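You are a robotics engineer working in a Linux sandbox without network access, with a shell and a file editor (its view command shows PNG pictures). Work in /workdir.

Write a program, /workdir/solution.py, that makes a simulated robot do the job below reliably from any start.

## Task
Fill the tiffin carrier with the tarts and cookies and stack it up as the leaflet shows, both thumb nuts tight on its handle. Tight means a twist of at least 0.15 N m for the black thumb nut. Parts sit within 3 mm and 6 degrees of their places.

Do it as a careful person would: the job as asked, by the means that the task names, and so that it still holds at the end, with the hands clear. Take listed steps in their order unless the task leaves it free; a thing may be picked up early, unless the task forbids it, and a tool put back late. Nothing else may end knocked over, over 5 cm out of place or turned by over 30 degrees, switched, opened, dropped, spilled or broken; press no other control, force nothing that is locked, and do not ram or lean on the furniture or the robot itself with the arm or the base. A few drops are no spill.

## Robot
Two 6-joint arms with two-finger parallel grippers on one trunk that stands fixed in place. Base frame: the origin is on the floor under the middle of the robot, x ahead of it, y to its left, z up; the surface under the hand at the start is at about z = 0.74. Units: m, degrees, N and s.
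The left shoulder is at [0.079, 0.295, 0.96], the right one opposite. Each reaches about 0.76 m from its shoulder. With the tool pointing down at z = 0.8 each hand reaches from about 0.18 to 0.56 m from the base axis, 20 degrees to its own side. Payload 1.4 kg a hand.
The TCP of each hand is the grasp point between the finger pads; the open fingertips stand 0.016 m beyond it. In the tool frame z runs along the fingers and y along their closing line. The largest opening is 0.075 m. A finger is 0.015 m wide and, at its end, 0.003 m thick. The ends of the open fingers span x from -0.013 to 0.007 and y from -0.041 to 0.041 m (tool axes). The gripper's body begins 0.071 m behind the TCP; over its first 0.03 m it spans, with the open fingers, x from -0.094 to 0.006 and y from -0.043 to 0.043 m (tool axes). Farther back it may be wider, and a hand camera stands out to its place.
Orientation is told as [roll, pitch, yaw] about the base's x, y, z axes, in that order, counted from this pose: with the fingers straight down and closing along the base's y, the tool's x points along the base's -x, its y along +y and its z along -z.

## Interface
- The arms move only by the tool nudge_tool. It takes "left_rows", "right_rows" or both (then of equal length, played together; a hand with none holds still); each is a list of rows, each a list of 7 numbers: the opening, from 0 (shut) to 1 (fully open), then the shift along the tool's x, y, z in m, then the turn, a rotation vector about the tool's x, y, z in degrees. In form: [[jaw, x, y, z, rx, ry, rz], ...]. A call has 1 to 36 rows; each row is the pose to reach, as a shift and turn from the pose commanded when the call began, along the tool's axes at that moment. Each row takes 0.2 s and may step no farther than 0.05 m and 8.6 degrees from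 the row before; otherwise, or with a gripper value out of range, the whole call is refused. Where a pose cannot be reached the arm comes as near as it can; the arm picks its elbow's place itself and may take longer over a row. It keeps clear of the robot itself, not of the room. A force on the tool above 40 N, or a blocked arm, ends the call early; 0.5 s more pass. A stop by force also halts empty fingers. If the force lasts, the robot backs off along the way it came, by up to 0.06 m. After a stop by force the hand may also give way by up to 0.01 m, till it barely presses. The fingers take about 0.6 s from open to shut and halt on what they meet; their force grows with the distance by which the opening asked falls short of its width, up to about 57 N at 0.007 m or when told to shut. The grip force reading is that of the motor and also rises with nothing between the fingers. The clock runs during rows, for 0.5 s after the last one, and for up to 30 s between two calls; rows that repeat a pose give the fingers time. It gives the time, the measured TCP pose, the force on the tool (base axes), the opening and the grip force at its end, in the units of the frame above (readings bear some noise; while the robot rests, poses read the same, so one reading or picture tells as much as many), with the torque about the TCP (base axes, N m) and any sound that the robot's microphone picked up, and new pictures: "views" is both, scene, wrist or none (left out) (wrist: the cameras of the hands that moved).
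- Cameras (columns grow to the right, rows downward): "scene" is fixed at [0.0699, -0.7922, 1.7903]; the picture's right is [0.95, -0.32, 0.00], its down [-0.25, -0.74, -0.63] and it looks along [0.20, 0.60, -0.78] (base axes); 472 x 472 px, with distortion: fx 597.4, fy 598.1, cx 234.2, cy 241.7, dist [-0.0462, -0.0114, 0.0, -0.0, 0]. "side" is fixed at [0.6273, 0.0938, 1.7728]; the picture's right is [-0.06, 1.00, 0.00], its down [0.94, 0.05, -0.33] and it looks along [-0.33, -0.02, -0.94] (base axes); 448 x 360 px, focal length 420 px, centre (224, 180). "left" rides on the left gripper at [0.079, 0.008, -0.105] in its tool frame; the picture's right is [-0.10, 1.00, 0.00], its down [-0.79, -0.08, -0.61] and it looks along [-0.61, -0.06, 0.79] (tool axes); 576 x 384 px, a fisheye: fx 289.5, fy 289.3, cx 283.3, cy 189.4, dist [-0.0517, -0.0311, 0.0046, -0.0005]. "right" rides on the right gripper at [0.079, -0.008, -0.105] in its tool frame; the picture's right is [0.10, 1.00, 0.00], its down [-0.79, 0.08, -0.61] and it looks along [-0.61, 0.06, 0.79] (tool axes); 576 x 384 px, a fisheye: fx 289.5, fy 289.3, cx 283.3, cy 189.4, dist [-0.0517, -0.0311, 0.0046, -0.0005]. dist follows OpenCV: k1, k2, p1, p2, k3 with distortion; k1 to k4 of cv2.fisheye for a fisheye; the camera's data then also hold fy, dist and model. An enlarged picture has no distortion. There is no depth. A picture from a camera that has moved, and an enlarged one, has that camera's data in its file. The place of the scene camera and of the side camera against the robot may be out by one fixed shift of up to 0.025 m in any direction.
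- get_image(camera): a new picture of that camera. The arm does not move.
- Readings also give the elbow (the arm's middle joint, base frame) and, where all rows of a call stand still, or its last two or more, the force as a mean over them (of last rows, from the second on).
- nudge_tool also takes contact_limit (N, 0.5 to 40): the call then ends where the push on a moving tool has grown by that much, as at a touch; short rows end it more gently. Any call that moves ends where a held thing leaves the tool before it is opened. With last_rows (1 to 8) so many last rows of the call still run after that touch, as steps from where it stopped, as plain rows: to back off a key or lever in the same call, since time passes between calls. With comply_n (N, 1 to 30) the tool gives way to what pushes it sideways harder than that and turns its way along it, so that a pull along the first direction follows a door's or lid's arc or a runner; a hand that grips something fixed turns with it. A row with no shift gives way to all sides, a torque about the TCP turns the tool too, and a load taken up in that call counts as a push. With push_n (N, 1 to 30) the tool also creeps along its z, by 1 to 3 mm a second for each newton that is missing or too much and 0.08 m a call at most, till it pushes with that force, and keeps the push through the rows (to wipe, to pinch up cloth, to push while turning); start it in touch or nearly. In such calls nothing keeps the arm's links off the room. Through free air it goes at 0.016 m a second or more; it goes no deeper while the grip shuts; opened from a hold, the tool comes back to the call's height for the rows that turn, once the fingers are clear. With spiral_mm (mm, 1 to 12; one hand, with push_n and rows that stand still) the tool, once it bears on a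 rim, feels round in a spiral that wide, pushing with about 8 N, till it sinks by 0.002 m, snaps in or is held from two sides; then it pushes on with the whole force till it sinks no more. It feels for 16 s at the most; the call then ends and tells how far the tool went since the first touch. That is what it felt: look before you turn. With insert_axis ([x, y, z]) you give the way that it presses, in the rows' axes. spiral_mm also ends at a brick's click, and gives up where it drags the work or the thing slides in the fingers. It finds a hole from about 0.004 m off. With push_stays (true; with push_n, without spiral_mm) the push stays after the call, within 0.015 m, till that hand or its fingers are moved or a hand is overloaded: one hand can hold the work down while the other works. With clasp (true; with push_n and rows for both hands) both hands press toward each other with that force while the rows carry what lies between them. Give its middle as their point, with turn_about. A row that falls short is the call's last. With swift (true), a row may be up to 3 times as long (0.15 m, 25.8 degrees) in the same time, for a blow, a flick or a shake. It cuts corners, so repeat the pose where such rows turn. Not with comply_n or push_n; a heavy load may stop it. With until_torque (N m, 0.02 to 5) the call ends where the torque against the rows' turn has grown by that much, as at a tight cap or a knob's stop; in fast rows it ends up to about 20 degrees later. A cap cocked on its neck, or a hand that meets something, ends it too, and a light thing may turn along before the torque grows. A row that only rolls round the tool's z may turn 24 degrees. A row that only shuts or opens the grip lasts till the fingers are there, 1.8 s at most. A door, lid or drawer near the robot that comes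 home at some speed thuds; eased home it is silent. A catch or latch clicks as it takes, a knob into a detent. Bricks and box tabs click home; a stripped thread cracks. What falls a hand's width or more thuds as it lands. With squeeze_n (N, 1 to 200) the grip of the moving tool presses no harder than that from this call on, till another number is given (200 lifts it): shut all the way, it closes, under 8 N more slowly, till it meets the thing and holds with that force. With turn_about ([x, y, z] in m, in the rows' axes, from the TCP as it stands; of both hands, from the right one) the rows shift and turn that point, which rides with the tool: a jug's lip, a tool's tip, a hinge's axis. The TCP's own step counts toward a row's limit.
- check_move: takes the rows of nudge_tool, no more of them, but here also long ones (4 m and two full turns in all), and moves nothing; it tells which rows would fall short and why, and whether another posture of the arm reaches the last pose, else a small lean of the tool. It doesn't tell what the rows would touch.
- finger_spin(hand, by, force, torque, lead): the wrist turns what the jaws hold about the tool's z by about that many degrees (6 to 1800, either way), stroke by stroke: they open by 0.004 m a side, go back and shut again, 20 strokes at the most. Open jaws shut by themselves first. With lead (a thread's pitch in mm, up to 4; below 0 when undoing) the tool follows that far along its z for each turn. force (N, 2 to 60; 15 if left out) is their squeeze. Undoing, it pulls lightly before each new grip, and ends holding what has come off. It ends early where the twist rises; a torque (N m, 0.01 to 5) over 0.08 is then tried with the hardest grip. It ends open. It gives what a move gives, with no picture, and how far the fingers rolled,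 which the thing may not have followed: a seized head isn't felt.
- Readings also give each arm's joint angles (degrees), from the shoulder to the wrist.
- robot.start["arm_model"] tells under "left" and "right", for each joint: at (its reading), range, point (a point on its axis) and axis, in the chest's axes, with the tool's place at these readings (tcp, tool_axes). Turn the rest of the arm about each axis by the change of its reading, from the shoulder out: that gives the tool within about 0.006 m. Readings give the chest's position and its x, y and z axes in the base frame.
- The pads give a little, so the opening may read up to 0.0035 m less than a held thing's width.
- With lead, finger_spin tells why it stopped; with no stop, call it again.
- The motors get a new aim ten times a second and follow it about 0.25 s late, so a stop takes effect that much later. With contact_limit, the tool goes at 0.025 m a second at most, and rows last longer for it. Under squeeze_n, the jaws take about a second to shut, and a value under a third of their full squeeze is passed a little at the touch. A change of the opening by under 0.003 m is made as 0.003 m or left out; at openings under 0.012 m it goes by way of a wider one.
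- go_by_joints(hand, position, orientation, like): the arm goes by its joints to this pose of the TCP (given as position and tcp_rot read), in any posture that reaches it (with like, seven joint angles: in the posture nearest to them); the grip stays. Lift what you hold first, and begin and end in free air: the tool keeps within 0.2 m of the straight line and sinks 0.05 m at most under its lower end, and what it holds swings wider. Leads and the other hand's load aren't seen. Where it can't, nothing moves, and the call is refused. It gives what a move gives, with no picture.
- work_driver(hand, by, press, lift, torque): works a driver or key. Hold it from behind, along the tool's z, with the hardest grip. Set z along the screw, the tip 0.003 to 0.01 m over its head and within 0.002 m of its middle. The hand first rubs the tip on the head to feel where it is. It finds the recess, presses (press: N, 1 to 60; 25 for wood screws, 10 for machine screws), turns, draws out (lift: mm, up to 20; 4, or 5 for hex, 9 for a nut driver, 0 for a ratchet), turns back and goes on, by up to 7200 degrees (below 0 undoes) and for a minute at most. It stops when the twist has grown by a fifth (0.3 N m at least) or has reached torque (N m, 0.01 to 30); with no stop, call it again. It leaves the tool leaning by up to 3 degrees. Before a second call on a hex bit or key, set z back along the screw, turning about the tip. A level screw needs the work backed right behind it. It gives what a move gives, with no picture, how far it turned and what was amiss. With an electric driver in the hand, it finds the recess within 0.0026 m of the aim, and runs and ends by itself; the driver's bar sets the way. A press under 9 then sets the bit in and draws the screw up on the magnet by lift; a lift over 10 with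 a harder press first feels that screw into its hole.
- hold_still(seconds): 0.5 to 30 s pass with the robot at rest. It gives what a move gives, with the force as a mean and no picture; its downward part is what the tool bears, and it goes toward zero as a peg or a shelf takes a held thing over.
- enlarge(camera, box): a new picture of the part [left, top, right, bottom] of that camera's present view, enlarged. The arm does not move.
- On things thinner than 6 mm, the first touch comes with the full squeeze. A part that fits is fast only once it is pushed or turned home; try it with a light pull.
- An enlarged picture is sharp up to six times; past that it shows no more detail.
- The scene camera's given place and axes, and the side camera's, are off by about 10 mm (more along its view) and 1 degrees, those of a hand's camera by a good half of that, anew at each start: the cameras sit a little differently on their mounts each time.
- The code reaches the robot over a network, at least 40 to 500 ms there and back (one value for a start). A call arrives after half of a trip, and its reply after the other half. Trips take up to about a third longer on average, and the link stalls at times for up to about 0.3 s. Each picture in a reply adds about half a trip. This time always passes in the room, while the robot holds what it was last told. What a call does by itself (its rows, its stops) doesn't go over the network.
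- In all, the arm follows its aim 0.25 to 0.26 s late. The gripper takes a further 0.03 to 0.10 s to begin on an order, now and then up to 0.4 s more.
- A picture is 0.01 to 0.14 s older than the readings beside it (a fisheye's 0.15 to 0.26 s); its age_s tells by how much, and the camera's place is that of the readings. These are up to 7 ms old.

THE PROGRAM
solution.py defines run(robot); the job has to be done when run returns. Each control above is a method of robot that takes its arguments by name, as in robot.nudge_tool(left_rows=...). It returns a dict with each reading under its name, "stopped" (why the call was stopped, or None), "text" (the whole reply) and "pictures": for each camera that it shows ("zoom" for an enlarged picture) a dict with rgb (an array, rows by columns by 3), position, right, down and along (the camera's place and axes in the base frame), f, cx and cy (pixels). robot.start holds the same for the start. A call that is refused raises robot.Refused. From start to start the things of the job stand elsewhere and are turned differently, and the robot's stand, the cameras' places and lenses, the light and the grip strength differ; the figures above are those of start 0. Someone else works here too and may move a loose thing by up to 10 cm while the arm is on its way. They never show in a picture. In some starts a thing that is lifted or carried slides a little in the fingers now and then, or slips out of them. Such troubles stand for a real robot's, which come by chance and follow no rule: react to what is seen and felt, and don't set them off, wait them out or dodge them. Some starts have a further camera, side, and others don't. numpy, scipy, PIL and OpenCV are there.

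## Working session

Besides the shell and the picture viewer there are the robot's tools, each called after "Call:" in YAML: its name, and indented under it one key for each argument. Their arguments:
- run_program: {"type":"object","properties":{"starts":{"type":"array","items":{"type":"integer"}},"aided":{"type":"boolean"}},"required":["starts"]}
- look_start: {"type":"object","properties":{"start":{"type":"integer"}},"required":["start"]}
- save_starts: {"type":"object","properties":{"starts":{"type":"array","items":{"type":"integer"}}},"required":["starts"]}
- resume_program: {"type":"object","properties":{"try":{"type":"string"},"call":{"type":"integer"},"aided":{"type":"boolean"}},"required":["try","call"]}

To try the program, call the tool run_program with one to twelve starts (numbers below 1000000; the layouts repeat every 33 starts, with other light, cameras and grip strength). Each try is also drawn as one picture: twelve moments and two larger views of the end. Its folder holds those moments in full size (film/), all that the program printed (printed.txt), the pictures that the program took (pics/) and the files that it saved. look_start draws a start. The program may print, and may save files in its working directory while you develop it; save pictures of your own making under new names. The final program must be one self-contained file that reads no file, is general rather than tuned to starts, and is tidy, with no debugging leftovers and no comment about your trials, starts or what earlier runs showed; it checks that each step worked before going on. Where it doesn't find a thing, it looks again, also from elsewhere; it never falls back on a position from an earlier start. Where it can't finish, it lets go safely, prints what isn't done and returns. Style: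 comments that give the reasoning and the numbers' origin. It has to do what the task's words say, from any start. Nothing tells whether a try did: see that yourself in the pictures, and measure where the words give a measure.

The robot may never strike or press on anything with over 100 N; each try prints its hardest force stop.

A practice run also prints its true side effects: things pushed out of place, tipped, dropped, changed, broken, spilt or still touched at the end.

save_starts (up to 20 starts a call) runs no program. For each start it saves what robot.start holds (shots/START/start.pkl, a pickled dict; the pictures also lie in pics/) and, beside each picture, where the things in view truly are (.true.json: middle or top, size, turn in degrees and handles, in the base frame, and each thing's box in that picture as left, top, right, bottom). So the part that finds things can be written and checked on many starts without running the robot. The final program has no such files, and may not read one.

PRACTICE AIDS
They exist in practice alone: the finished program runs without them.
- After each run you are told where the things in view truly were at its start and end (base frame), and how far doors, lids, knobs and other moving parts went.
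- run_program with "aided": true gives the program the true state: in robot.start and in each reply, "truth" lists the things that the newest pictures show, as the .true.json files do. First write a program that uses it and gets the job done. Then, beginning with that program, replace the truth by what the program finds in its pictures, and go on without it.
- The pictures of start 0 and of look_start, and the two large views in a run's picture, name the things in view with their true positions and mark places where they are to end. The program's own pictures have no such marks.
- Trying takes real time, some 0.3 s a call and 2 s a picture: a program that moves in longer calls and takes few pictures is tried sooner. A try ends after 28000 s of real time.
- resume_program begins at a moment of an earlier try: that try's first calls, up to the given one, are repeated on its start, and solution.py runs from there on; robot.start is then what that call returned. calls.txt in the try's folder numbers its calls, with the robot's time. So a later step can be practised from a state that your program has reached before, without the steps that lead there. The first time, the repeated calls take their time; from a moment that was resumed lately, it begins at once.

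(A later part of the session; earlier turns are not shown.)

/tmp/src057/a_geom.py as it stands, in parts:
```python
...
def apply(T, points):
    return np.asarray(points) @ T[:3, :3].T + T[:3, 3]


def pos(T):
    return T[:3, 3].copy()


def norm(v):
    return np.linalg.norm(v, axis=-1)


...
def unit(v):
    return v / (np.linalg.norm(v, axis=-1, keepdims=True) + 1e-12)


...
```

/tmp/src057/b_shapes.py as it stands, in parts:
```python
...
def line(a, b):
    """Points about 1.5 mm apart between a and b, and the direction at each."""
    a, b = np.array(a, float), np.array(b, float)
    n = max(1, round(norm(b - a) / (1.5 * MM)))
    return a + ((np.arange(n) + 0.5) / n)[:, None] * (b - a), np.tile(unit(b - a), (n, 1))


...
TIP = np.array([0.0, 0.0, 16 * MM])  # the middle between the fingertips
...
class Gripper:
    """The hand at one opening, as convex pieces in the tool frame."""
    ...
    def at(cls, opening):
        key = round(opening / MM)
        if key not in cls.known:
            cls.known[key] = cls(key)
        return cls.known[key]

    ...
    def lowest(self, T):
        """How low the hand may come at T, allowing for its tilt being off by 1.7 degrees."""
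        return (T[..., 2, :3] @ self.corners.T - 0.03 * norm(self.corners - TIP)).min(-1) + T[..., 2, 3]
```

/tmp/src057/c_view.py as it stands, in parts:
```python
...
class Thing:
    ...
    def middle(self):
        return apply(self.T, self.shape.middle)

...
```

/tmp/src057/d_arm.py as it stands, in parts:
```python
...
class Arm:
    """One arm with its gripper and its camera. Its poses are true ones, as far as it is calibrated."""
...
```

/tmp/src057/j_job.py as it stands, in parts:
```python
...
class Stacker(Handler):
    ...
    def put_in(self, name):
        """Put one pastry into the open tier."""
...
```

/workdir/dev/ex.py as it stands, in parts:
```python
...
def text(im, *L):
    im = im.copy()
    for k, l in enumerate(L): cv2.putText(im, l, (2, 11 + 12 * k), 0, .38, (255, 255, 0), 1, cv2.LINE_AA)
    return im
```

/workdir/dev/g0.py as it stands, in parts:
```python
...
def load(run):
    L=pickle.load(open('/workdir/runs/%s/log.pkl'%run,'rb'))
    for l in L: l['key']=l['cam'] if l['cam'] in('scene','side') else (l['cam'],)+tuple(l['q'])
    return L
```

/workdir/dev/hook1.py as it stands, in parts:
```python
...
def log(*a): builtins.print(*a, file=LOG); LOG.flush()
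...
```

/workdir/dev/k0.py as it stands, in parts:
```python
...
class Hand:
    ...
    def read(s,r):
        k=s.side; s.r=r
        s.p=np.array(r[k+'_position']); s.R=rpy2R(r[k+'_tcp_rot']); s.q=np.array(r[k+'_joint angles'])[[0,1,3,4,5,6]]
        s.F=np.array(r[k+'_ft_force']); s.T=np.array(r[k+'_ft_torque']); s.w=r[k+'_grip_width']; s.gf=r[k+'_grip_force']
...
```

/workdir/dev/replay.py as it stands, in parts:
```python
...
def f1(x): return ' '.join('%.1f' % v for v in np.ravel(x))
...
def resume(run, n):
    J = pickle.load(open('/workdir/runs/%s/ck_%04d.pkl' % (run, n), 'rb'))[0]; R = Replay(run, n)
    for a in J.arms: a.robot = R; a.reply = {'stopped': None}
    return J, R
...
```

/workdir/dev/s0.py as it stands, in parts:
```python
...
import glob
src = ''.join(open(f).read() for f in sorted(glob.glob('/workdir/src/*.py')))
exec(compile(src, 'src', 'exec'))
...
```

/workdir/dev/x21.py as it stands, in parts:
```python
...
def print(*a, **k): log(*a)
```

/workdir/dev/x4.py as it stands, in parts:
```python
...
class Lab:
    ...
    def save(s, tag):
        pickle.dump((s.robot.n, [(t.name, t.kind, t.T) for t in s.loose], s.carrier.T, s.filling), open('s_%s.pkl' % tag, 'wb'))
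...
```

```bash
cd /workdir; cat > /tmp/pg.py <<'E'
import glob,re,collections
for run in ('041','042'):
  st=collections.defaultdict(lambda:[0,0])
  for f in sorted(glob.glob('runs/%s_*/log.txt'%run)):
    L=[l.strip() for l in open(f) if l.startswith(('RES','VAR'))]
    for i,l in enumerate(L):
        if l.startswith('VAR'): continue
        v=l.split()[1]; st[v][0]+=1
        P=[(float(a),float(b)) for a,b in re.findall(r'(\d+\.\d)/(\d+\.\d)',l)]
        P=[p for p in P if p[0]<28.9]
        if v[0] in 'ABCDEHP' and P and (min(p[0] for p in P)<24.5 or max(p[1] for p in P)>4.5 or P[-1][1]<0.45 and P[-1][0]<27):
            st[v][1]+=1
            if not L[i-1].endswith('#'): print(f[5:17],'|',L[i-1][4:60],'|',l[4:90],'|',L[i+1][4:60] if i+1<len(L) else '')
            L[i]+='#'
  print(run,dict(st))
E
python /tmp/pg.py | cut -c1-230 | head -50; sed -n 34,50p dev/x21.py | cut -c1-250; grep -h "side effects" runs/04[12]_*/*.txt | head
```

```text
041_start13/ | P1 pineapple 322.2 -49.6 749.4 right | P1 19.2/8.0!@1.9 | P1 25.9/0.1@2.3
041_start13/ | P1 chocolate 616.2 86.6 743.2 left | P1 26.6/0.0!@2.7 | P1 25.7/0.1@2.0
041_start15/ | P1 cashew 566.3 -99.9 742.4 right | P1 26.4/0.1!@2.4 | P1 25.4/0.4@2.0
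041_start15/ | P1 25.7/0.5@1.9 | P1 25.7/0.4@1.9 | P1 25.7/0.4@2.0
041_start15/ | P1 25.7/0.5@2.0 | P1 25.7/0.1@2.0 up 25.7/0.1 down 25.7/0.2 | P1 26.0/0.1@2.1
041_start15/ | P1 27.0/0.0@1.8 | P1 26.0/0.0@2.0 | P1 27.0/0.1@1.9
041_start15/ | P1 27.0/0.1@1.9 | P1 26.0/0.1@1.9 | P1 26.0/0.1@1.8
041_start15/ | P1 25.1/0.6@2.0 | P1 25.1/0.2@2.0 | P1 26.0/0.0@1.7
041_start15/ | P1 25.1/0.9@2.0 | P1 25.4/0.3@1.9 | P1 25.4/0.2@2.0 up 25.4/0.2 down 25.4/0.5
041_start16/ | P1 27.0/0.2@2.0 | P1 26.0/0.1@2.4 | P1 25.1/0.4@2.2
041_start16/ | P1 25.4/0.5@2.2 | P1 25.4/0.0@2.2 | P1 25.4/0.7@2.2
041_start16/ | P1 25.4/0.7@2.2 | P1 26.4/0.1@2.0 | P1 26.4/0.1@2.0
041_start16/ | P1 25.4/0.5@2.2 | P1 25.7/0.0@2.2 | P1 25.7/0.1@2.1
041_start16/ | P1 pineapple 215.1 -110.4 743.9 right | P1 19.2/11.1!@2.0 | P1 25.7/0.0@2.2
041_start29/ | P1 25.2/2.9!@1.8 | P1 26.4/0.0!@2.2 | P1 25.6/0.3@2.1
041_start29/ | P1 25.6/0.5@2.1 | P1 25.6/0.3@2.0 up 25.6/0.7 down 25.6/0.3 | P1 25.6/0.1@2.0
041_start29/ | P1 25.6/0.5@2.0 | P1 26.0/0.3@1.9 | P1 26.0/0.4@2.0
041_start29/ | P1 24.8/0.6@2.1 | P1 26.0/0.0@1.8 | P1 26.0/0.0@2.0 up 26.0/0.1 down 26.0/0.1
041_start29/ | P1 25.2/0.6@2.0 | P1 26.0/0.1@2.0 | P1 26.0/0.1@1.8
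041_start9/l | P1 27.3/1.3!@2.1 up 27.0/0.0 down 27.0/0.1 | P1 25.9/0.0@2.0 | P1 25.9/0.0@2.1
041_start9/l | P1 27.0/0.1@1.9 | P1 25.9/0.1@2.1 | P1 27.0/0.1@1.9
041_start9/l | P1 25.1/0.7@2.1 | P1 25.1/0.0@2.1 up 25.1/0.4 down 25.1/0.2 | P1 26.2/0.0@2.1
041_start9/l | P1 25.4/0.6@2.1 | P1 25.4/0.1@2.0 up 25.4/0.8 down 25.4/0.4 | J cashew 235.1 -97.0 744.4 left
041_start9/l | P1 25.4/2.7!@2.0 | P1 26.7/15.0!@2.2 | P1 25.4/2.9!@2.1
041_start9/l | P1 27.0/0.3!@2.2 | P1 26.2/0.1!@2.1 | P1 25.1/0.1@2.1
041 {'S1': [240, 0], 'S2': [240, 0], 'P1': [216, 142], 'J': [216, 0], 'J1': [168, 0]}
042_start13/ | P28 26.6/1.8@1.4 up 26.6/2.2 down 26.6/1.9 | P28 26.6/33.5@2.3 | P28 28.3/0.0@1.4
042_start9/l | P28 chocolate 257.4 -168.3 746.5 left | P28 27.8/7.4@2.2 | P28 27.0/1.6@1.3
042 {'S2': [345, 0], 'S2.5': [167, 0], 'S3': [223, 0], 'S1.6': [285, 0], 'P28': [252, 2]}
                if k % 7 == 6:
                    arm.follow([raised(P, .02)], pace=.01); out.append('up ' + st(arm)); arm.follow([P], pace=.005, shake=True); out.append('down ' + st(arm))
                log('RES', v, '%.1fs' % dt, ' '.join(out))
                rows(arm, [41.4] * 2)
            arm.follow([raised(arm.T, .045)])
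        except (Failed, robot.Refused) as e:
            log('ERR', e)
def print(*a, **k): log(*a)
```

```bash
cd /workdir; cat > /tmp/ph.py <<'E'
import glob,re,collections,numpy as np
from PIL import Image, ImageDraw
R=[]
for f in sorted(glob.glob('runs/05[02]_*/log.txt')):
    for l in open(f):
        p=l.split()
        if l.startswith('VAR'): name,side=p[1],p[2]
        if l.startswith('RES'):
            R.append((f[5:-8],name,side,p[1],*map(float,p[2:16])))
print(len(R),collections.Counter((r[0]) for r in R))
# fields: 4 sq,5 w0 asked,6 w0 read,7 F,8 dt,9 st,10 w,11 F,12 dt,13 st,14 w2,15 F2
runs=sorted({r[0] for r in R if r[0].startswith('050')})
im=Image.new('RGB',(1500,900),'white'); d=ImageDraw.Draw(im)
for j,sq in enumerate((1.5,1.8,2.1)):
  for i,run in enumerate(runs[:6]):
    x0,y0=i*250,j*300; d.rectangle([x0,y0,x0+249,y0+299],outline='black'); d.text((x0+3,y0+2),run+' sq %.1f'%sq,fill='black')
    for w in range(20,29): d.line([x0,y0+300-(w-19)*30,x0+250,y0+300-(w-19)*30],fill='#ddd'); d.text((x0+2,y0+290-(w-19)*30),str(w),fill='gray')
    for r in R:
        if r[0]==run and r[4]==sq and r[3]!='jig':
            x=x0+20+(r[6]-39.5+np.random.uniform(-.1,.1))*75; y=y0+300-(r[10]-19+np.random.uniform(-.1,.1))*30
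            d.ellipse([x-2,y-2,x+2,y+2],fill={'pineapple':'orange','chocolate':'blue','cashew':'red'}[r[1]])
im.save('/tmp/a.png')
E
python /tmp/ph.py
```

```text
3185 Counter({'052_start138': 481, '052_start142': 416, '052_start146': 410, '052_start156': 409, '052_start148': 350, '052_start163': 243, '052_start151': 218, '050_start142': 141, '050_start138': 128, '050_start156': 127, '050_start151': 95, '050_start141': 93, '050_start163': 74})
```

View /tmp/a.png

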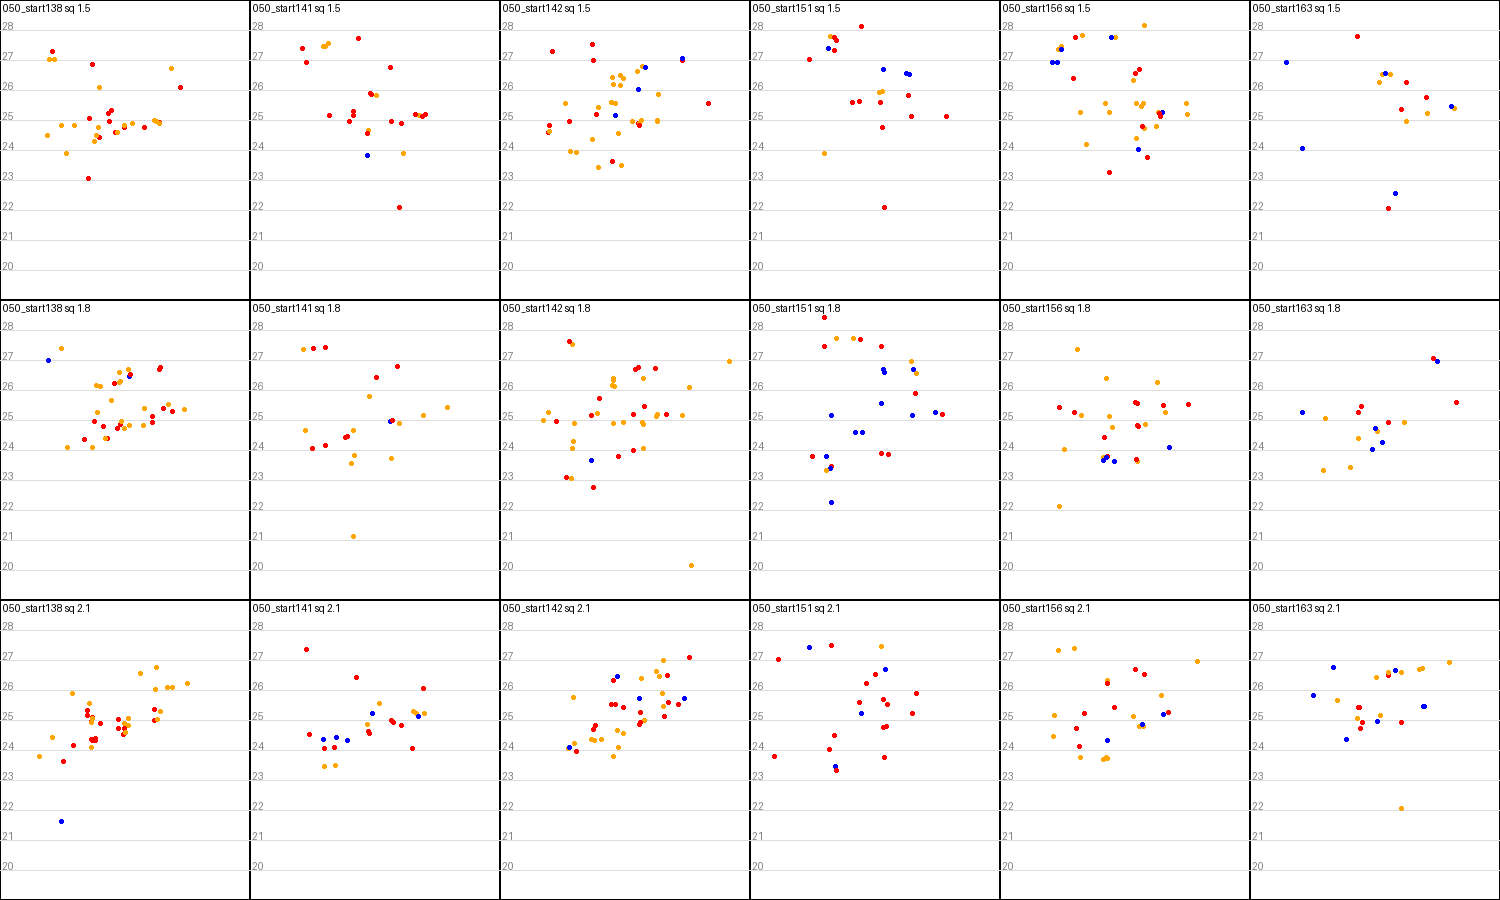

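```bash
cd /workdir; cat > /tmp/ph2.py <<'E'
import glob,re,collections,numpy as np
from PIL import Image, ImageDraw
# production grips
P=[]
for d in sorted(glob.glob('runs/04[679]_*')+glob.glob('runs/05[4-7]_*')):
    try: L=open(d+'/calls.log').read().split('\n')
    except: continue
    T={}
    for l in open(d+'/calls.txt'):
        p=l.split()
        if p and p[0].isdigit(): T[int(p[0])]=float(p[1]) if re.match(r'[\d.]+$',p[1]) else float(p[2])
    info={}; last=None
    for l in open(d+'/log.txt'):
        m=re.match(r' (\d+) pick (\w+) at (\S+) (\S+) (\S+) lean (\d+) (\w+) cost (\S+) yaw (\S+) tilt (\S+)',l)
        if m: last=m
        m=re.match(r'   (\d+) grip 0.0 -> ',l)
        if m and last: info[int(m[1])]=(last[2],int(last[6]),float(last[10]),float(last[5]))
    cur={}; prev={}
    for l in L:
        m=re.match(r'(\d+) (\w+) rows (\d+) pos .* F \[(.*?)\] w (\S+) gf (\S+) ?(.*)',l)
        if not m: continue
        n,s,w,g=int(m[1]),m[2],float(m[5]),float(m[6])
        if ("'squeeze_n': 1.9" in m[7] or "'squeeze_n': 1.8" in m[7]) and n in info:
            cur[s]=dict(run=d[5:],n=n,w0=prev[s],w=[w],F=[g],kind=info[n][0],lean=info[n][1],tilt=info[n][2],z=info[n][3],dt=T[n]-T[n-1],side=s); P.append(cur[s])
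        elif s in cur:
            if w>cur[s]['w'][0]+3 or w>31 or w<12: del cur[s]
            else: cur[s]['w'].append(w); cur[s]['F'].append(g)
        prev[s]=w
import pickle; pickle.dump(P,open('/tmp/P.pkl','wb'))
P=[p for p in P if p['w'][0]>15]
print(len(P))
B=collections.defaultdict(list)
for p in P: B[round(p['w0']*4)/4 if p['w0']>39 else round(p['w0']*2)/2].append(p)
for b in sorted(B):
    ps=B[b]
    print(b,len(ps),'light %d'%sum(p['w'][0]>26.75 for p in ps),'incall %d'%sum(p['w0']-p['w'][0]>17.2 or p['w0']<39 and p['w'][0]<24.2 for p in ps),'mid %d'%sum(min(p['w'])<p['w'][0]-1.5 and p['w'][0]>26 for p in ps),'deep %d'%sum(min(p['w'])<22.4 for p in ps), collections.Counter(round(p['w0']-p['w'][0]) for p in ps).most_common(7))
im=Image.new('RGB',(1400,800),'white'); d=ImageDraw.Draw(im)
for w in range(18,30): d.line([0,800-(w-17.5)*62,1400,800-(w-17.5)*62],fill='#ddd'); d.text((2,790-(w-17.5)*62),str(w),fill='gray')
for w in np.arange(40,43,.5): d.line([(w-40)*450+50,0,(w-40)*450+50,800],fill='#ddd'); d.text(((w-40)*450+52,2),str(w),fill='gray')
for p in P:
    x=(p['w0']+np.random.uniform(-.05,.05)-40)*450+50; y=800-(p['w'][0]+np.random.uniform(-.05,.05)-17.5)*62
    c={'pineapple':'orange','chocolate':'blue','cashew':'red'}.get(p['kind'],'black')
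    d.ellipse([x-2,y-2,x+2,y+2],fill=c)
    if min(p['w'])<p['w'][0]-1.5: d.ellipse([x-7,y-7,x+7,y+7],outline='green')
    if p['lean']>9: d.rectangle([x-5,y-5,x+5,y+5],outline='black')
im.save('/tmp/a.png')
E
python /tmp/ph2.py
```

```text
Traceback (most recent call last):
  File "/tmp/ph2.py", line 13, in <module>
    for l in open(d+'/log.txt'):
             ~~~~^^^^^^^^^^^^^^
FileNotFoundError: [Errno 2] No such file or directory: 'runs/046_start68/log.txt'
```

View /tmp/a.png

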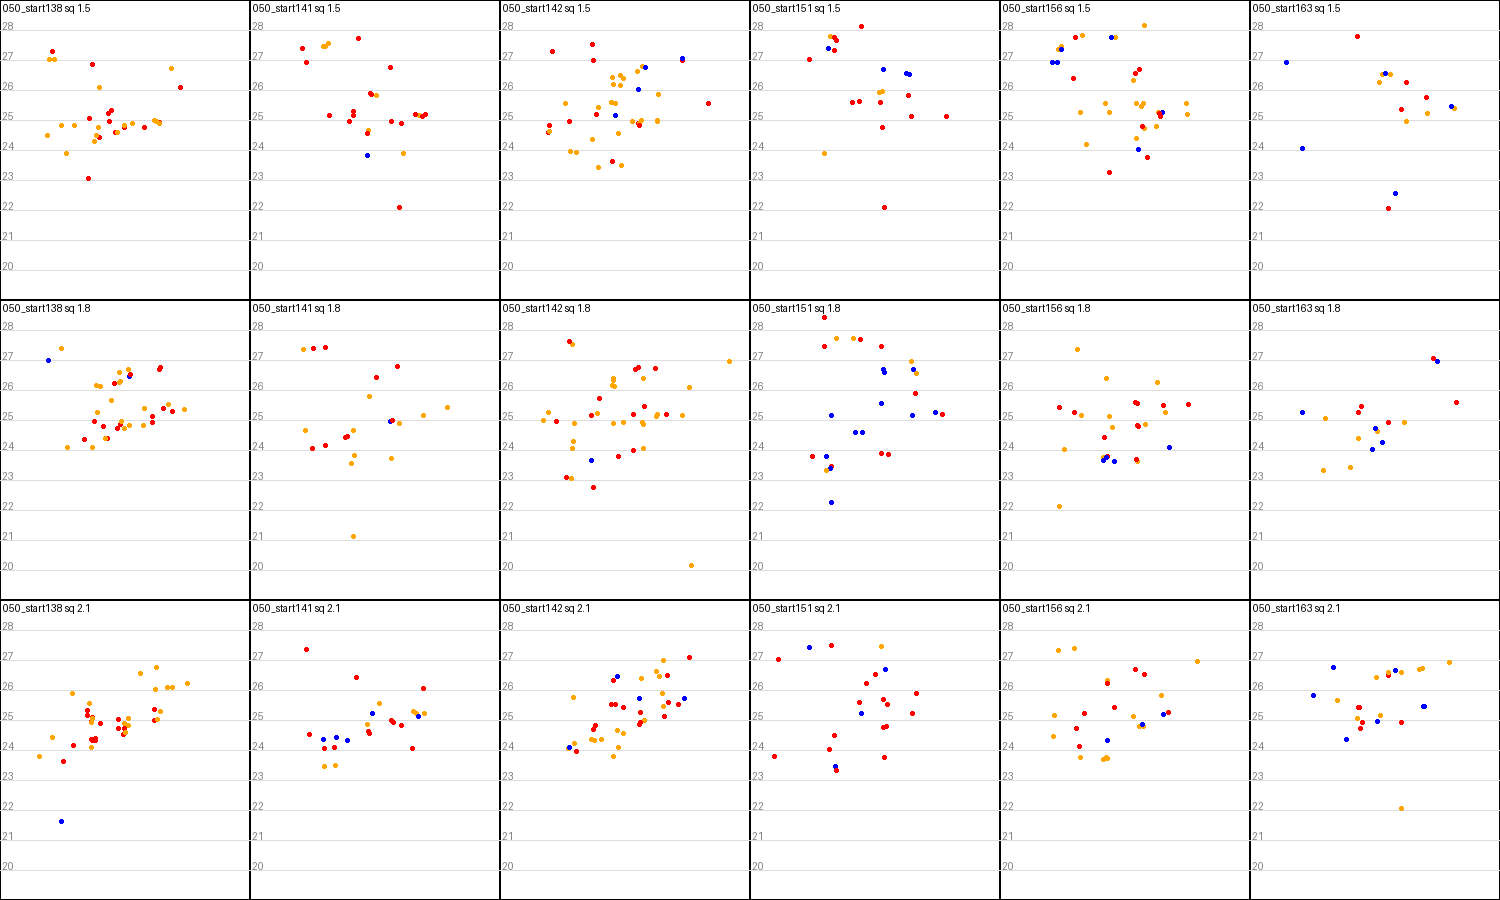

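```bash
cd /workdir; sed -i "s/04\[679\]/04[79]/; s/    try: L=open(d+'\/calls.log').read().split('\\\\n')/    try: L=open(d+'\/calls.log').read().split('\\\\n'); open(d+'\/log.txt')/" /tmp/ph2.py; python /tmp/ph2.py
```

```text
918
26.0 1 light 0 incall 1 mid 0 deep 0 [(3, 1)]
34.5 8 light 0 incall 3 mid 0 deep 2 [(10, 5), (12, 2), (11, 1)]
35.0 34 light 2 incall 5 mid 1 deep 2 [(10, 15), (9, 9), (8, 3), (12, 2), (11, 2), (14, 1), (2, 1)]
35.5 29 light 12 incall 3 mid 3 deep 2 [(10, 10), (9, 10), (8, 5), (13, 2), (7, 1), (16, 1)]
36.0 35 light 11 incall 6 mid 3 deep 3 [(9, 13), (10, 13), (13, 3), (16, 1), (7, 1), (12, 1), (6, 1)]
36.5 1 light 0 incall 1 mid 0 deep 0 [(13, 1)]
40.5 7 light 0 incall 0 mid 0 deep 0 [(16, 5), (17, 1), (15, 1)]
40.75 20 light 0 incall 2 mid 0 deep 3 [(16, 11), (17, 3), (15, 2), (14, 2), (22, 1), (21, 1)]
41.0 252 light 2 incall 9 mid 1 deep 3 [(16, 169), (14, 35), (15, 24), (17, 20), (19, 3), (6, 1)]
41.25 142 light 7 incall 2 mid 1 deep 3 [(16, 110), (15, 22), (14, 6), (17, 3), (12, 1)]
41.5 176 light 29 incall 2 mid 7 deep 5 [(16, 117), (15, 42), (14, 11), (17, 4), (21, 1), (19, 1)]
41.75 145 light 30 incall 5 mid 0 deep 1 [(16, 69), (15, 55), (17, 13), (18, 3), (14, 3), (19, 2)]
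42.0 59 light 13 incall 6 mid 4 deep 3 [(16, 30), (15, 18), (17, 5), (19, 4), (18, 2)]
42.25 9 light 2 incall 0 mid 0 deep 0 [(16, 7), (15, 2)]
```

View /tmp/a.png

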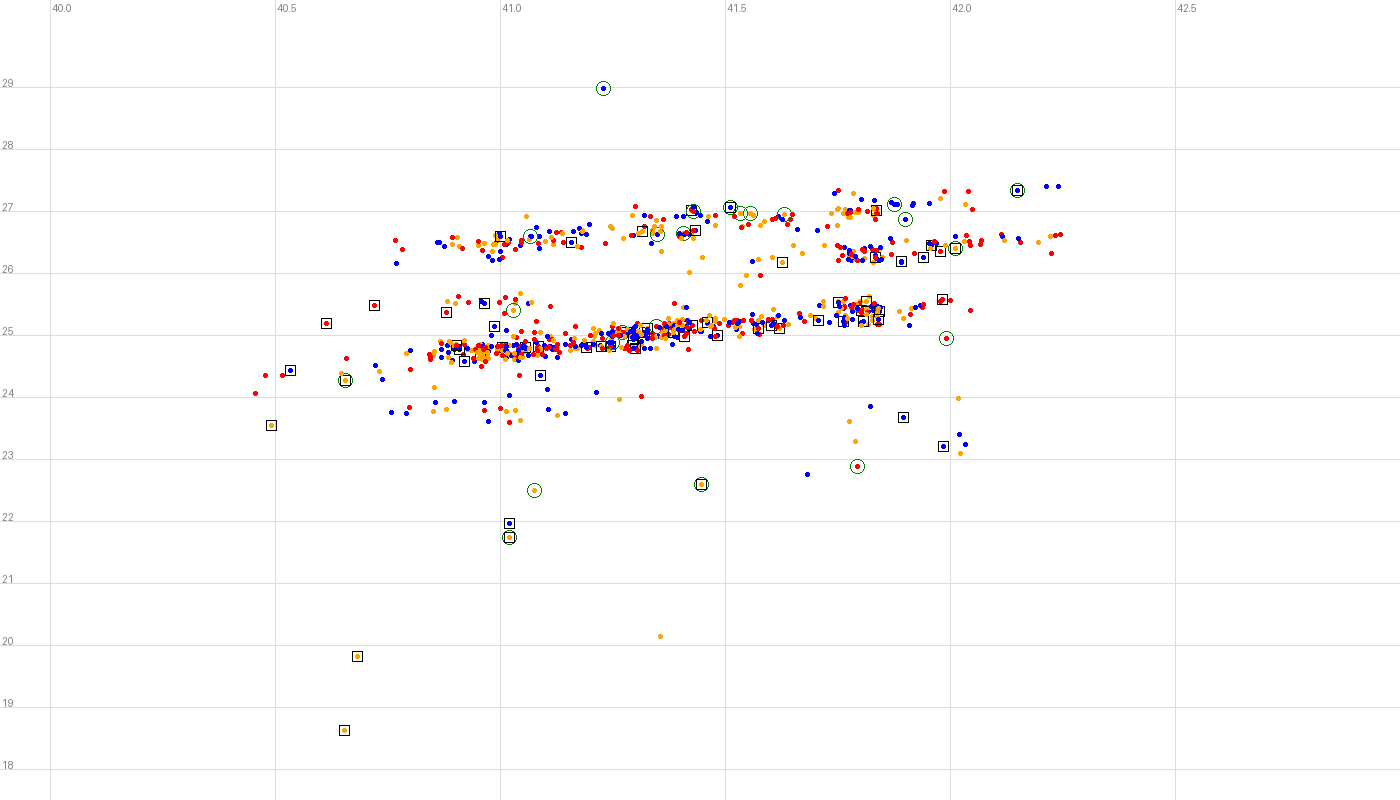

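```bash
cd /workdir; cat > /tmp/ph3.py <<'E'
import glob,re,collections,numpy as np,pickle
P=pickle.load(open('/tmp/P.pkl','rb'))
print('deep production grips')
for p in P:
    if 15<min(p['w'])<22.6 or p['w'][0]>15 and max(p['F'])>7.5: print(' ',p['run'],p['n'],p['kind'][:4],'lean',p['lean'],'z %.0f'%p['z'],'w0',p['w0'],'w',p['w'][0],min(p['w']),'F',p['F'][0],'dt %.1f'%p['dt'])
R=[]
for f in sorted(glob.glob('runs/05[02]_*/log.txt')):
    for l in open(f):
        p=l.split()
        if l.startswith('VAR'): name,side=p[1],p[2]
        if l.startswith('RES') and p[1]!='jig': R.append((f[5:-8],name,*map(float,p[2:16])))
for sqs in ((1.8,1.9,2.1),(1.3,1.5),(1.0,)):
    B=collections.defaultdict(list)
    for r in R:
        if r[2] in sqs and r[8]>15: B[round(r[4]*4)/4].append(r)
    print(sqs)
    for b in sorted(B):
        rs=B[b]
        if len(rs)<8: continue
        base={}
        for r in R: base.setdefault(r[0],[]).append(r[10])
        med={k:np.median(v) for k,v in base.items()}
        print('  %.2f n %3d'%(b,len(rs)),'F<1.6 %.2f'%np.mean([r[9]<1.6 for r in rs]),'w>26.75 %.2f'%np.mean([r[8]>26.75 for r in rs]),'w<24 %.2f'%np.mean([r[8]<24.0 for r in rs]),'deep %d'%sum(r[8]<22.5 or r[9]>8 for r in rs),collections.Counter(round((r[4]-r[8])*2)/2 for r in rs).most_common(6))
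E
python /tmp/ph3.py
```

```text
deep production grips
  047_start102 1155 cash lean 1 z 818 w0 35.6 w 22.5 22.5 F 6.2 dt 2.9
  047_start104 289 pine lean 81 z 753 w0 40.7 w 24.3 18.6 F 3.7 dt 2.1
  047_start104 322 pine lean 81 z 752 w0 40.7 w 18.6 18.6 F 5.6 dt 3.1
  047_start104 354 pine lean 80 z 756 w0 40.7 w 19.8 19.8 F 3.9 dt 2.3
  047_start104 396 pine lean 2 z 737 w0 41.4 w 20.1 20.1 F 2.6 dt 2.6
  047_start104 461 pine lean 0 z 754 w0 36.1 w 20.1 19.8 F 6.4 dt 3.0
  047_start104 636 choc lean 26 z 750 w0 41.0 w 22.0 20.9 F 11.4 dt 2.7
  047_start110 1698 cash lean 0 z 812 w0 34.8 w 21.1 21.1 F 3.9 dt 2.4
  047_start111 479 pine lean 0 z 757 w0 36.0 w 23.4 22.1 F 10.4 dt 2.8
  047_start116 239 pine lean 20 z 746 w0 41.4 w 22.6 20.7 F 15.8 dt 2.9
  047_start126 131 pine lean 0 z 741 w0 41.4 w 26.6 22.0 F 1.6 dt 2.3
  049_start142 160 pine lean 0 z 744 w0 41.1 w 22.5 18.6 F 11.8 dt 2.8
  049_start142 714 cash lean 3 z 746 w0 42.0 w 24.9 20.1 F 13.3 dt 3.0
  049_start156 1041 cash lean 18 z 834 w0 35.5 w 27.0 17.8 F 1.2 dt 2.7
  055_start186 492 choc lean 1 z 743 w0 41.1 w 26.6 22.9 F 1.4 dt 2.5
  055_start194 679 cash lean 0 z 741 w0 41.3 w 25.1 21.1 F 3.0 dt 2.4
  056_start198 796 cash lean 0 z 743 w0 41.8 w 22.9 20.3 F 6.2 dt 2.9
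  056_start199 188 pine lean 0 z 742 w0 41.6 w 27.0 19.4 F 1.8 dt 2.4
  056_start215 328 pine lean 21 z 746 w0 41.0 w 21.7 17.9 F 11.7 dt 3.0
  056_start215 575 pine lean 0 z 756 w0 36.0 w 19.2 19.2 F 5.6 dt 3.4
  057_start253 636 choc lean 1 z 750 w0 41.9 w 26.9 19.6 F 0.8 dt 2.4
  057_start253 692 choc lean 23 z 790 w0 35.7 w 19.8 19.8 F 5.6 dt 3.1
  057_start253 806 choc lean 0 z 786 w0 34.7 w 22.3 22.3 F 2.1 dt 2.6
  057_start253 859 choc lean 26 z 789 w0 34.5 w 22.3 22.3 F 3.6 dt 2.9
  057_start253 1116 choc lean 9 z 740 w0 41.2 w 29.0 22.3 F 1.8 dt 6.1
  057_start256 352 choc lean 1 z 741 w0 41.2 w 24.9 21.6 F 3.2 dt 2.3
  057_start258 572 choc lean 0 z 743 w0 41.7 w 22.8 22.8 F 20.0 dt 3.0
(1.8, 1.9, 2.1)
  40.00 n  23 F<1.6 0.13 w>26.75 0.26 w<24 0.17 deep 3 [(12.5, 6), (15.5, 4), (15.0, 4), (16.0, 3), (14.5, 2), (18.5, 1)]
  40.25 n  49 F<1.6 0.14 w>26.75 0.18 w<24 0.27 deep 4 [(16.0, 16), (17.0, 10), (13.0, 5), (15.0, 5), (12.5, 3), (15.5, 3)]
  40.50 n  53 F<1.6 0.06 w>26.75 0.00 w<24 0.11 deep 5 [(16.0, 23), (15.5, 12), (15.0, 4), (14.5, 4), (17.0, 4), (16.5, 2)]
  40.75 n 136 F<1.6 0.05 w>26.75 0.01 w<24 0.15 deep 6 [(16.0, 48), (15.5, 26), (14.5, 19), (17.0, 19), (15.0, 10), (16.5, 9)]
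  41.00 n 246 F<1.6 0.09 w>26.75 0.02 w<24 0.09 deep 8 [(16.0, 81), (14.5, 58), (16.5, 48), (15.5, 27), (17.0, 17), (17.5, 4)]
  41.25 n  61 F<1.6 0.11 w>26.75 0.08 w<24 0.07 deep 3 [(16.5, 22), (16.0, 16), (14.5, 15), (19.0, 2), (17.0, 2), (15.5, 1)]
  41.50 n 187 F<1.6 0.18 w>26.75 0.16 w<24 0.03 deep 2 [(16.5, 55), (16.0, 48), (14.5, 32), (15.5, 23), (15.0, 21), (18.0, 5)]
  41.75 n  42 F<1.6 0.19 w>26.75 0.19 w<24 0.05 deep 2 [(16.5, 24), (14.5, 5), (15.5, 4), (16.0, 3), (15.0, 3), (21.5, 1)]
(1.3, 1.5)
  38.75 n  12 F<1.6 0.50 w>26.75 0.50 w<24 0.08 deep 0 [(11.5, 4), (13.5, 2), (12.0, 2), (13.0, 1), (12.5, 1), (16.0, 1)]
  39.00 n  94 F<1.6 0.33 w>26.75 0.32 w<24 0.00 deep 0 [(13.5, 38), (12.5, 22), (12.0, 16), (11.5, 14), (13.0, 2), (14.0, 1)]
  39.25 n  60 F<1.6 0.53 w>26.75 0.35 w<24 0.08 deep 2 [(12.5, 22), (12.0, 14), (13.5, 9), (11.5, 4), (15.5, 2), (13.0, 2)]
  39.50 n 158 F<1.6 0.49 w>26.75 0.61 w<24 0.13 deep 5 [(12.5, 60), (12.0, 27), (13.0, 24), (15.0, 10), (16.0, 10), (13.5, 7)]
  39.75 n  46 F<1.6 0.63 w>26.75 0.74 w<24 0.07 deep 1 [(13.0, 15), (12.5, 13), (12.0, 6), (15.5, 5), (15.0, 2), (16.0, 2)]
  40.00 n 156 F<1.6 0.69 w>26.75 0.77 w<24 0.08 deep 3 [(13.0, 56), (12.5, 55), (15.0, 11), (12.0, 8), (15.5, 6), (16.0, 6)]
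  40.25 n 118 F<1.6 0.49 w>26.75 0.52 w<24 0.09 deep 4 [(13.0, 45), (16.0, 17), (12.5, 15), (15.5, 14), (15.0, 11), (16.5, 7)]
  40.50 n  80 F<1.6 0.45 w>26.75 0.51 w<24 0.06 deep 1 [(13.0, 31), (15.5, 13), (16.0, 13), (12.5, 7), (13.5, 3), (15.0, 3)]
  40.75 n 161 F<1.6 0.32 w>26.75 0.29 w<24 0.14 deep 3 [(13.0, 35), (16.5, 30), (15.5, 27), (16.0, 14), (14.5, 13), (17.0, 13)]
  41.00 n 185 F<1.6 0.26 w>26.75 0.19 w<24 0.19 deep 14 [(13.0, 35), (16.5, 30), (15.5, 29), (17.0, 24), (16.0, 17), (14.5, 17)]
  41.25 n  35 F<1.6 0.06 w>26.75 0.00 w<24 0.34 deep 5 [(16.5, 10), (17.5, 9), (14.5, 4), (17.0, 4), (15.5, 3), (19.0, 2)]
  41.50 n  85 F<1.6 0.14 w>26.75 0.13 w<24 0.02 deep 1 [(16.5, 26), (16.0, 18), (14.5, 13), (17.5, 9), (15.5, 8), (17.0, 5)]
  41.75 n   8 F<1.6 0.38 w>26.75 0.25 w<24 0.00 deep 0 [(16.5, 4), (14.5, 2), (15.5, 1), (15.0, 1)]
(1.0,)
  38.25 n  18 F<1.6 0.33 w>26.75 0.22 w<24 0.17 deep 2 [(12.5, 4), (10.0, 3), (11.5, 2), (13.5, 2), (14.0, 2), (15.0, 2)]
  38.50 n  87 F<1.6 0.36 w>26.75 0.30 w<24 0.10 deep 3 [(11.5, 19), (13.5, 15), (14.5, 13), (12.0, 10), (10.0, 8), (12.5, 7)]
  38.75 n  40 F<1.6 0.30 w>26.75 0.35 w<24 0.07 deep 2 [(13.5, 12), (12.0, 7), (11.5, 7), (14.0, 5), (14.5, 2), (13.0, 2)]
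  39.00 n 179 F<1.6 0.27 w>26.75 0.27 w<24 0.02 deep 3 [(13.5, 74), (12.0, 24), (11.5, 23), (14.5, 19), (12.5, 19), (14.0, 7)]
  39.25 n  69 F<1.6 0.54 w>26.75 0.38 w<24 0.03 deep 0 [(12.5, 25), (12.0, 19), (13.5, 13), (11.5, 7), (13.0, 2), (16.5, 2)]
  39.50 n 149 F<1.6 0.70 w>26.75 0.74 w<24 0.01 deep 0 [(12.5, 76), (12.0, 28), (13.0, 18), (11.5, 12), (13.5, 10), (16.5, 2)]
  39.75 n  46 F<1.6 0.72 w>26.75 0.89 w<24 0.04 deep 1 [(13.0, 23), (12.5, 10), (12.0, 9), (13.5, 2), (17.5, 1), (18.0, 1)]
  40.00 n 139 F<1.6 0.81 w>26.75 0.93 w<24 0.04 deep 4 [(12.5, 53), (13.0, 48), (12.0, 26), (11.5, 2), (15.0, 2), (17.0, 2)]
  40.25 n 107 F<1.6 0.70 w>26.75 0.75 w<24 0.07 deep 1 [(13.0, 50), (12.0, 14), (12.5, 13), (16.0, 9), (16.5, 6), (15.0, 4)]
  40.50 n  60 F<1.6 0.75 w>26.75 0.75 w<24 0.02 deep 1 [(13.0, 33), (12.5, 7), (12.0, 5), (16.5, 5), (16.0, 3), (15.5, 3)]
  40.75 n  66 F<1.6 0.61 w>26.75 0.53 w<24 0.05 deep 1 [(13.0, 31), (15.5, 9), (16.5, 8), (16.0, 7), (12.5, 3), (15.0, 3)]
  41.00 n  44 F<1.6 0.55 w>26.75 0.55 w<24 0.14 deep 2 [(13.0, 22), (15.5, 8), (16.5, 5), (17.5, 3), (16.0, 1), (12.5, 1)]
```

```bash
cd /workdir; grep -n "pick chocolate at 69\|pick chocolate at 64\|pick chocolate at 70" -A4 runs/057_start258/log.txt | cut -c1-170 | head -24; for r in runs/04[37]_start126 runs/056_start225 runs/039_start60 runs/05[45]_start1{59,92}; do [ -d $r ] && { echo $r; grep "pick cashew at \(69\|7[01]\)" -A4 $r/log.txt | cut -c1-150 | head -24; }; done; cat dev/ck.py; sed -n '/^class Gripper/,$p' src/b_shapes.py; grep -n "^TIP\|^CAMERA\|^FINGER" -A1 src/*.py
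```

```text
310: 472 pick chocolate at 645.4 215.2 740.0 lean 0 left cost 15.0 yaw 11 tilt 32 -> 437.2 103.9 787.4 lean 1 yaw -49 tilt 32
311-   477 examine chocolate doubt 0.05 -> chocolate lean 0 score 0.73 lead 0.38 d 2.0 0.7 3.0 (1.0s)
312: 477 pick chocolate at 647.5 215.9 743.0 lean 0 left cost 14.7 yaw 11 tilt 33 -> 437.2 103.9 787.4 lean 1 yaw -49 tilt 32
313-   480 fit chocolate 0.79 d 0.3 0.3 0.1 -0.1 -0.4 0.0
314-   486 fit chocolate 0.69 d -0.9 -0.3 0.4 -0.1 -0.7 -0.0
315-   490 fit chocolate 0.73 d 0.0 -0.5 0.2 -0.1 -1.3 -0.0
316-   491 grip 0.0 -> 26.7 F 1.6
--
360: 554 pick chocolate at 696.4 148.1 740.0 lean 0 left cost 48.3 yaw -15 tilt 47 -> 439.8 147.6 784.6 lean 0 yaw 29 tilt 47
361-   559 examine chocolate doubt 0.06 -> chocolate lean 0 score 0.62 lead 0.35 d 2.3 0.4 3.3 (0.4s)
362: 559 pick chocolate at 698.7 148.5 743.3 lean 0 left cost 9.4 yaw -6 tilt 47 -> 315.9 0.1 740.0 lean 0 yaw -51 tilt 47
363-   563 fit chocolate 0.70 d -0.0 0.3 0.7 -0.2 -0.2 0.0
364-   566 fit chocolate 0.65 d -0.3 -1.0 -0.7 -0.2 -0.2 0.0
365-   571 fit chocolate 0.68 d -0.1 0.1 -0.0 -0.2 0.0 -0.0
366-   572 grip 0.0 -> 22.8 F 20.0
runs/047_start126
 1165 pick cashew at 706.0 12.0 740.0 lean 0 right cost 152.8 yaw 25 tilt 55 -> 446.8 145.3 813.5 lean 0 yaw 50 tilt 55
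   1171 examine cashew doubt 0.04 -> cashew lean 2 score 0.61 lead 0.23 d -2.1 5.0 4.7 (0.4s)
 1171 pick cashew at 704.1 17.3 744.7 lean 2 left cost 44.6 yaw -25 tilt 56 -> 316.0 0.1 740.0 lean 0 yaw -55 tilt 55
   1176 fit cashew 0.53 d 7.2 -8.5 2.8 0.2 -0.5 0.0
Setback with the four cashew pastries: the left hand fell short of its goal.
===== recover [] 1179
 stock 424.0 126.0 87.5 lid 576.0 328.0 740.0 0.00; handle 412.0 224.0 740.0 0.00; nut 644.0 86.0 740.0 0.01; nut 314.0 188.0 740.0 0.03; cashew 710.0
runs/056_start225
 847 pick cashew at 708.0 10.0 740.0 lean 0 left cost 215.7 yaw -25 tilt 55 -> 390.8 148.2 818.5 lean 0 yaw -46 tilt 55
   854 examine cashew doubt 0.05 -> cashew lean 2 score 0.68 lead 0.13 d 7.0 -4.3 5.6 (0.7s)
 854 pick cashew at 715.2 5.4 745.6 lean 2 right cost 107.1 yaw 25 tilt 56 -> 316.0 -0.1 740.0 lean 0 yaw 55 tilt 55
   860 fit cashew 0.37 d -7.7 9.6 -3.2 -0.9 -0.4 -0.0
   864 fit cashew 0.69 d -4.1 -0.2 1.9 0.5 -0.1 -0.0
   870 fit cashew 0.76 d 0.0 0.1 -0.1 0.2 0.1 0.0
   871 grip 0.0 -> 0.0 F 18.3
--
 1076 pick cashew at 712.0 14.0 740.0 lean 0 left cost 223.4 yaw -25 tilt 55 -> 393.8 151.1 813.8 lean 1 yaw 14 tilt 54
   1083 examine cashew doubt 0.05 -> cashew lean 177 score 0.32 lead 0.03 d 13.6 -3.9 9.5 (0.4s)
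   1088 examine cashew doubt 0.05 -> cashew lean 2 score 0.73 lead 0.41 d 0.6 5.9 3.5 (0.4s)
 1088 pick cashew at 712.8 20.1 743.5 lean 2 left cost 91.5 yaw -26 tilt 55 -> 316.0 -79.9 740.0 lean 0 yaw -55 tilt 55
   1093 fit cashew 0.53 d 11.9 -8.9 4.0 0.1 0.1 0.0
Setback with the four cashew pastries: the left hand fell short of its goal.
===== recover [] 1095
 stock 414.0 126.0 85.0 lid 574.0 326.0 740.0 0.00; handle 600.0 206.0 740.0 0.00; nut 312.0 186.0 740.0 0.02; nut 314.0 4.0 740.0 0.04; cashew 718.0 
--
 1247 pick cashew at 712.0 18.0 740.0 lean 0 left cost 216.7 yaw -20 tilt 55 -> 393.5 151.0 814.1 lean 1 yaw 4 tilt 54
   1252 examine cashew doubt 0.04 -> cashew lean 1 score 0.65 lead 0.13 d 11.1 -7.3 5.9 (0.3s)
 1252 pick cashew at 684.0 632.0 740.0 lean 0 left cost 168.6 yaw 30 tilt 55 -> 393.5 151.0 814.1 lean 1 yaw 54 tilt 54
   1257 examine cashew doubt 0.75 -> cashew lean 25 score 0.32 lead 0.01 d 0.7 5.0 15.3 (0.4s)
 1257 pick cashew at 684.2 632.7 756.3 lean 25 left cost 28.3 yaw 47 tilt 56 -> 313.9 -36.4 744.5 lean 24 yaw -60 tilt 51
runs/039_start60
exec(open('/workdir/dev/pics.py').read())
import types
_mod = types.ModuleType('sol'); sys.modules['sol'] = _mod
for _k, _c in list(globals().items()):
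    if isinstance(_c, type): setattr(_mod, _k, _c)
def ck(run, n):
    J = pickle.load(open('/workdir/runs/%s/ck_%04d.pkl' % (run, n), 'rb'))[0]
    J.__dict__.setdefault('falls', {})
    for t in J.loose:
        if t.small: t.shape = SHAPES[t.kind]
    return J
def f1(x): return ' '.join('%.1f' % v for v in np.ravel(x))
class Gripper:
    """The hand at one opening, as convex pieces in the tool frame."""
    known = {}

    @classmethod
    def at(cls, opening):
        key = round(opening / MM)
        if key not in cls.known:
            cls.known[key] = cls(key)
        return cls.known[key]

    def __init__(self, opening_mm):
        half = opening_mm / 2
        pieces = [[(x, s * (half + y), z) for z, front, thick in pair for x in (front, 6) for y in (0, thick)]
                  for s in SIDES for pair in zip(FINGER_SLICES, FINGER_SLICES[1:])]
        pieces.append(grid((-95, 6), (-47, 47), (-105, -68)))  # the racks that drive the fingers
        ring = np.radians(np.arange(0, 360, 45))
        pieces.append([(-44 + 33 * math.cos(a), 33 * math.sin(a), z) for a in ring for z in (-100, -230)])  # motors
        self.seen = [np.array(p, float) * MM for p in pieces[:-1]]
        pieces.append(grid((-20, 80), (-14, 14), (-127, -112)))  # the camera's stick
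        pieces.append([(87 + x, y, -119 + z) for x, z in ((19, 0), (0, 19), (-19, 0), (0, -19)) for y in (-22, 22)])
        self.corners = np.concatenate([np.array(p, float) * MM for p in pieces])
        faces = [np.unique(ConvexHull(np.array(p, float) * MM).equations.round(6), axis=0) for p in pieces]
        self.faces = np.concatenate(faces).astype(np.float32)
        self.middle, self.half = (self.corners.max(0) + self.corners.min(0)) / 2, np.ptp(self.corners, axis=0) / 2
        self.first_face = np.cumsum([0] + [len(f) for f in faces[:-1]])

    def clearance(self, T, balls):
        """The least distance, up to FAR, of the hand at pose T from the balls; it errs on the small side."""
        P = (balls[:, :3] - T[:3, 3]) @ T[:3, :3]
        near = (abs(P - self.middle) < self.half + FAR + balls[:, 3:]).all(1)
        outside = P[near].astype(np.float32) @ self.faces[:, :3].T + self.faces[:, 3]
        return (np.maximum.reduceat(outside, self.first_face, axis=1).min(1) - balls[near, 3]).min(initial=FAR)

    def lowest(self, T):
        """How low the hand may come at T, allowing for its tilt being off by 1.7 degrees."""
        return (T[..., 2, :3] @ self.corners.T - 0.03 * norm(self.corners - TIP)).min(-1) + T[..., 2, 3]


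src/b_shapes.py:166:FINGER_CORNERS = np.array([[5.7, 0, 13.5], [-4.7, 0, 13.2], [-17.8, 0.1, -1.3], [-48, 2.2, -34.5],
src/b_shapes.py-167-                           [5.8, 2.7, 14.3], [5.8, 7.7, -12.9], [5.8, 18.9, -39.7]]) * MM
src/b_shapes.py:168:FINGER_EDGES = ((0, 1), (1, 2), (2, 3), (4, 5), (5, 6), (0, 4))
src/b_shapes.py-169-# The finger in slices: z, its front and its thickness there. Its back is at x = 6 throughout.
src/b_shapes.py:170:FINGER_SLICES = ((16.3, -6, 2.8), (-10.4, -30, 7.7), (-35, -53, 18.2), (-50, -94, 22), (-72, -95, 28))
src/b_shapes.py:171:TIP = np.array([0.0, 0.0, 16 * MM])  # the middle between the fingertips
src/b_shapes.py:172:CAMERA = np.array([0.079, 0.0, -0.105])
src/b_shapes.py-173-OPEN = 0.075
```

```bash
cd /workdir; export OMP_NUM_THREADS=1; cat > /tmp/t2.py <<'E'
SRC='/workdir/src'
exec(open('/workdir/dev/replay.py').read())
J,R=resume('057_start258',969)
for a in J.arms: print(a.side,'links',np.round(a.kin.links,4),'errors',f1(a.errors[:6]),f1(a.errors[6:]*1000),'limits',a.kin.limits.tolist())
import pickle
J,R=resume('057_start258',978)
old=Arm.grip
def grip(s,o,**k):
    if o==0:
        t=min(J.loose,key=lambda t:norm(t.middle[:2]-[.705,.014]))
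        tip=apply(s.T,TIP); out=unit(s.T[:3,2]*[1,1,0])
        print('tip',f1(tip*1000),'thing',f1(pos(t.T)*1000),'beyond %.1f'%((tip-pos(t.T))@out*1000),'z %.1f'%((tip-pos(t.T))[2]*1000),'grasp cost',s.grasp.cost,'angles',f1(s.angles),'tilt %.1f'%np.degrees(np.arccos(-s.T[2,2])),'lowest %.1f'%(1000*(Gripper.at(.0414).lowest(s.T)-t.T[2,3])))
    old(s,o,**k)
Arm.grip=grip
try: J.put_in('cashew')
except Exception as e: print(repr(e))
E
python /tmp/t2.py 2>&1 | tail; ls runs/057_start258/ck_09*
```

```text
left links [0.26 0.25 0.07] errors 0.1 0.2 -0.7 -3.6 -0.4 1.7 -1.2 -4.2 2.4 limits [[-148.0, 173.0], [-88.0, 118.0], [20.0, 175.0], [-88.0, 88.0], [2.0, 178.0], [-118.0, 118.0]]
right links [0.26 0.25 0.07] errors -0.3 0.5 -0.4 -1.2 -0.1 -1.3 -1.7 1.9 2.3 limits [[-148.0, 173.0], [-88.0, 118.0], [20.0, 175.0], [-88.0, 88.0], [2.0, 178.0], [-118.0, 118.0]]
tip 699.8 10.7 757.5 thing 703.8 13.4 745.4 beyond -4.7 z 12.1 grasp cost 47 angles 26.0 86.3 26.5 13.0 90.9 2.0 tilt 55.3 lowest -3.6
Failed('the fingers did not close on the cashew')
runs/057_start258/ck_0903.pkl
runs/057_start258/ck_0912.pkl
runs/057_start258/ck_0929.pkl
runs/057_start258/ck_0969.pkl
runs/057_start258/ck_0978.pkl
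```

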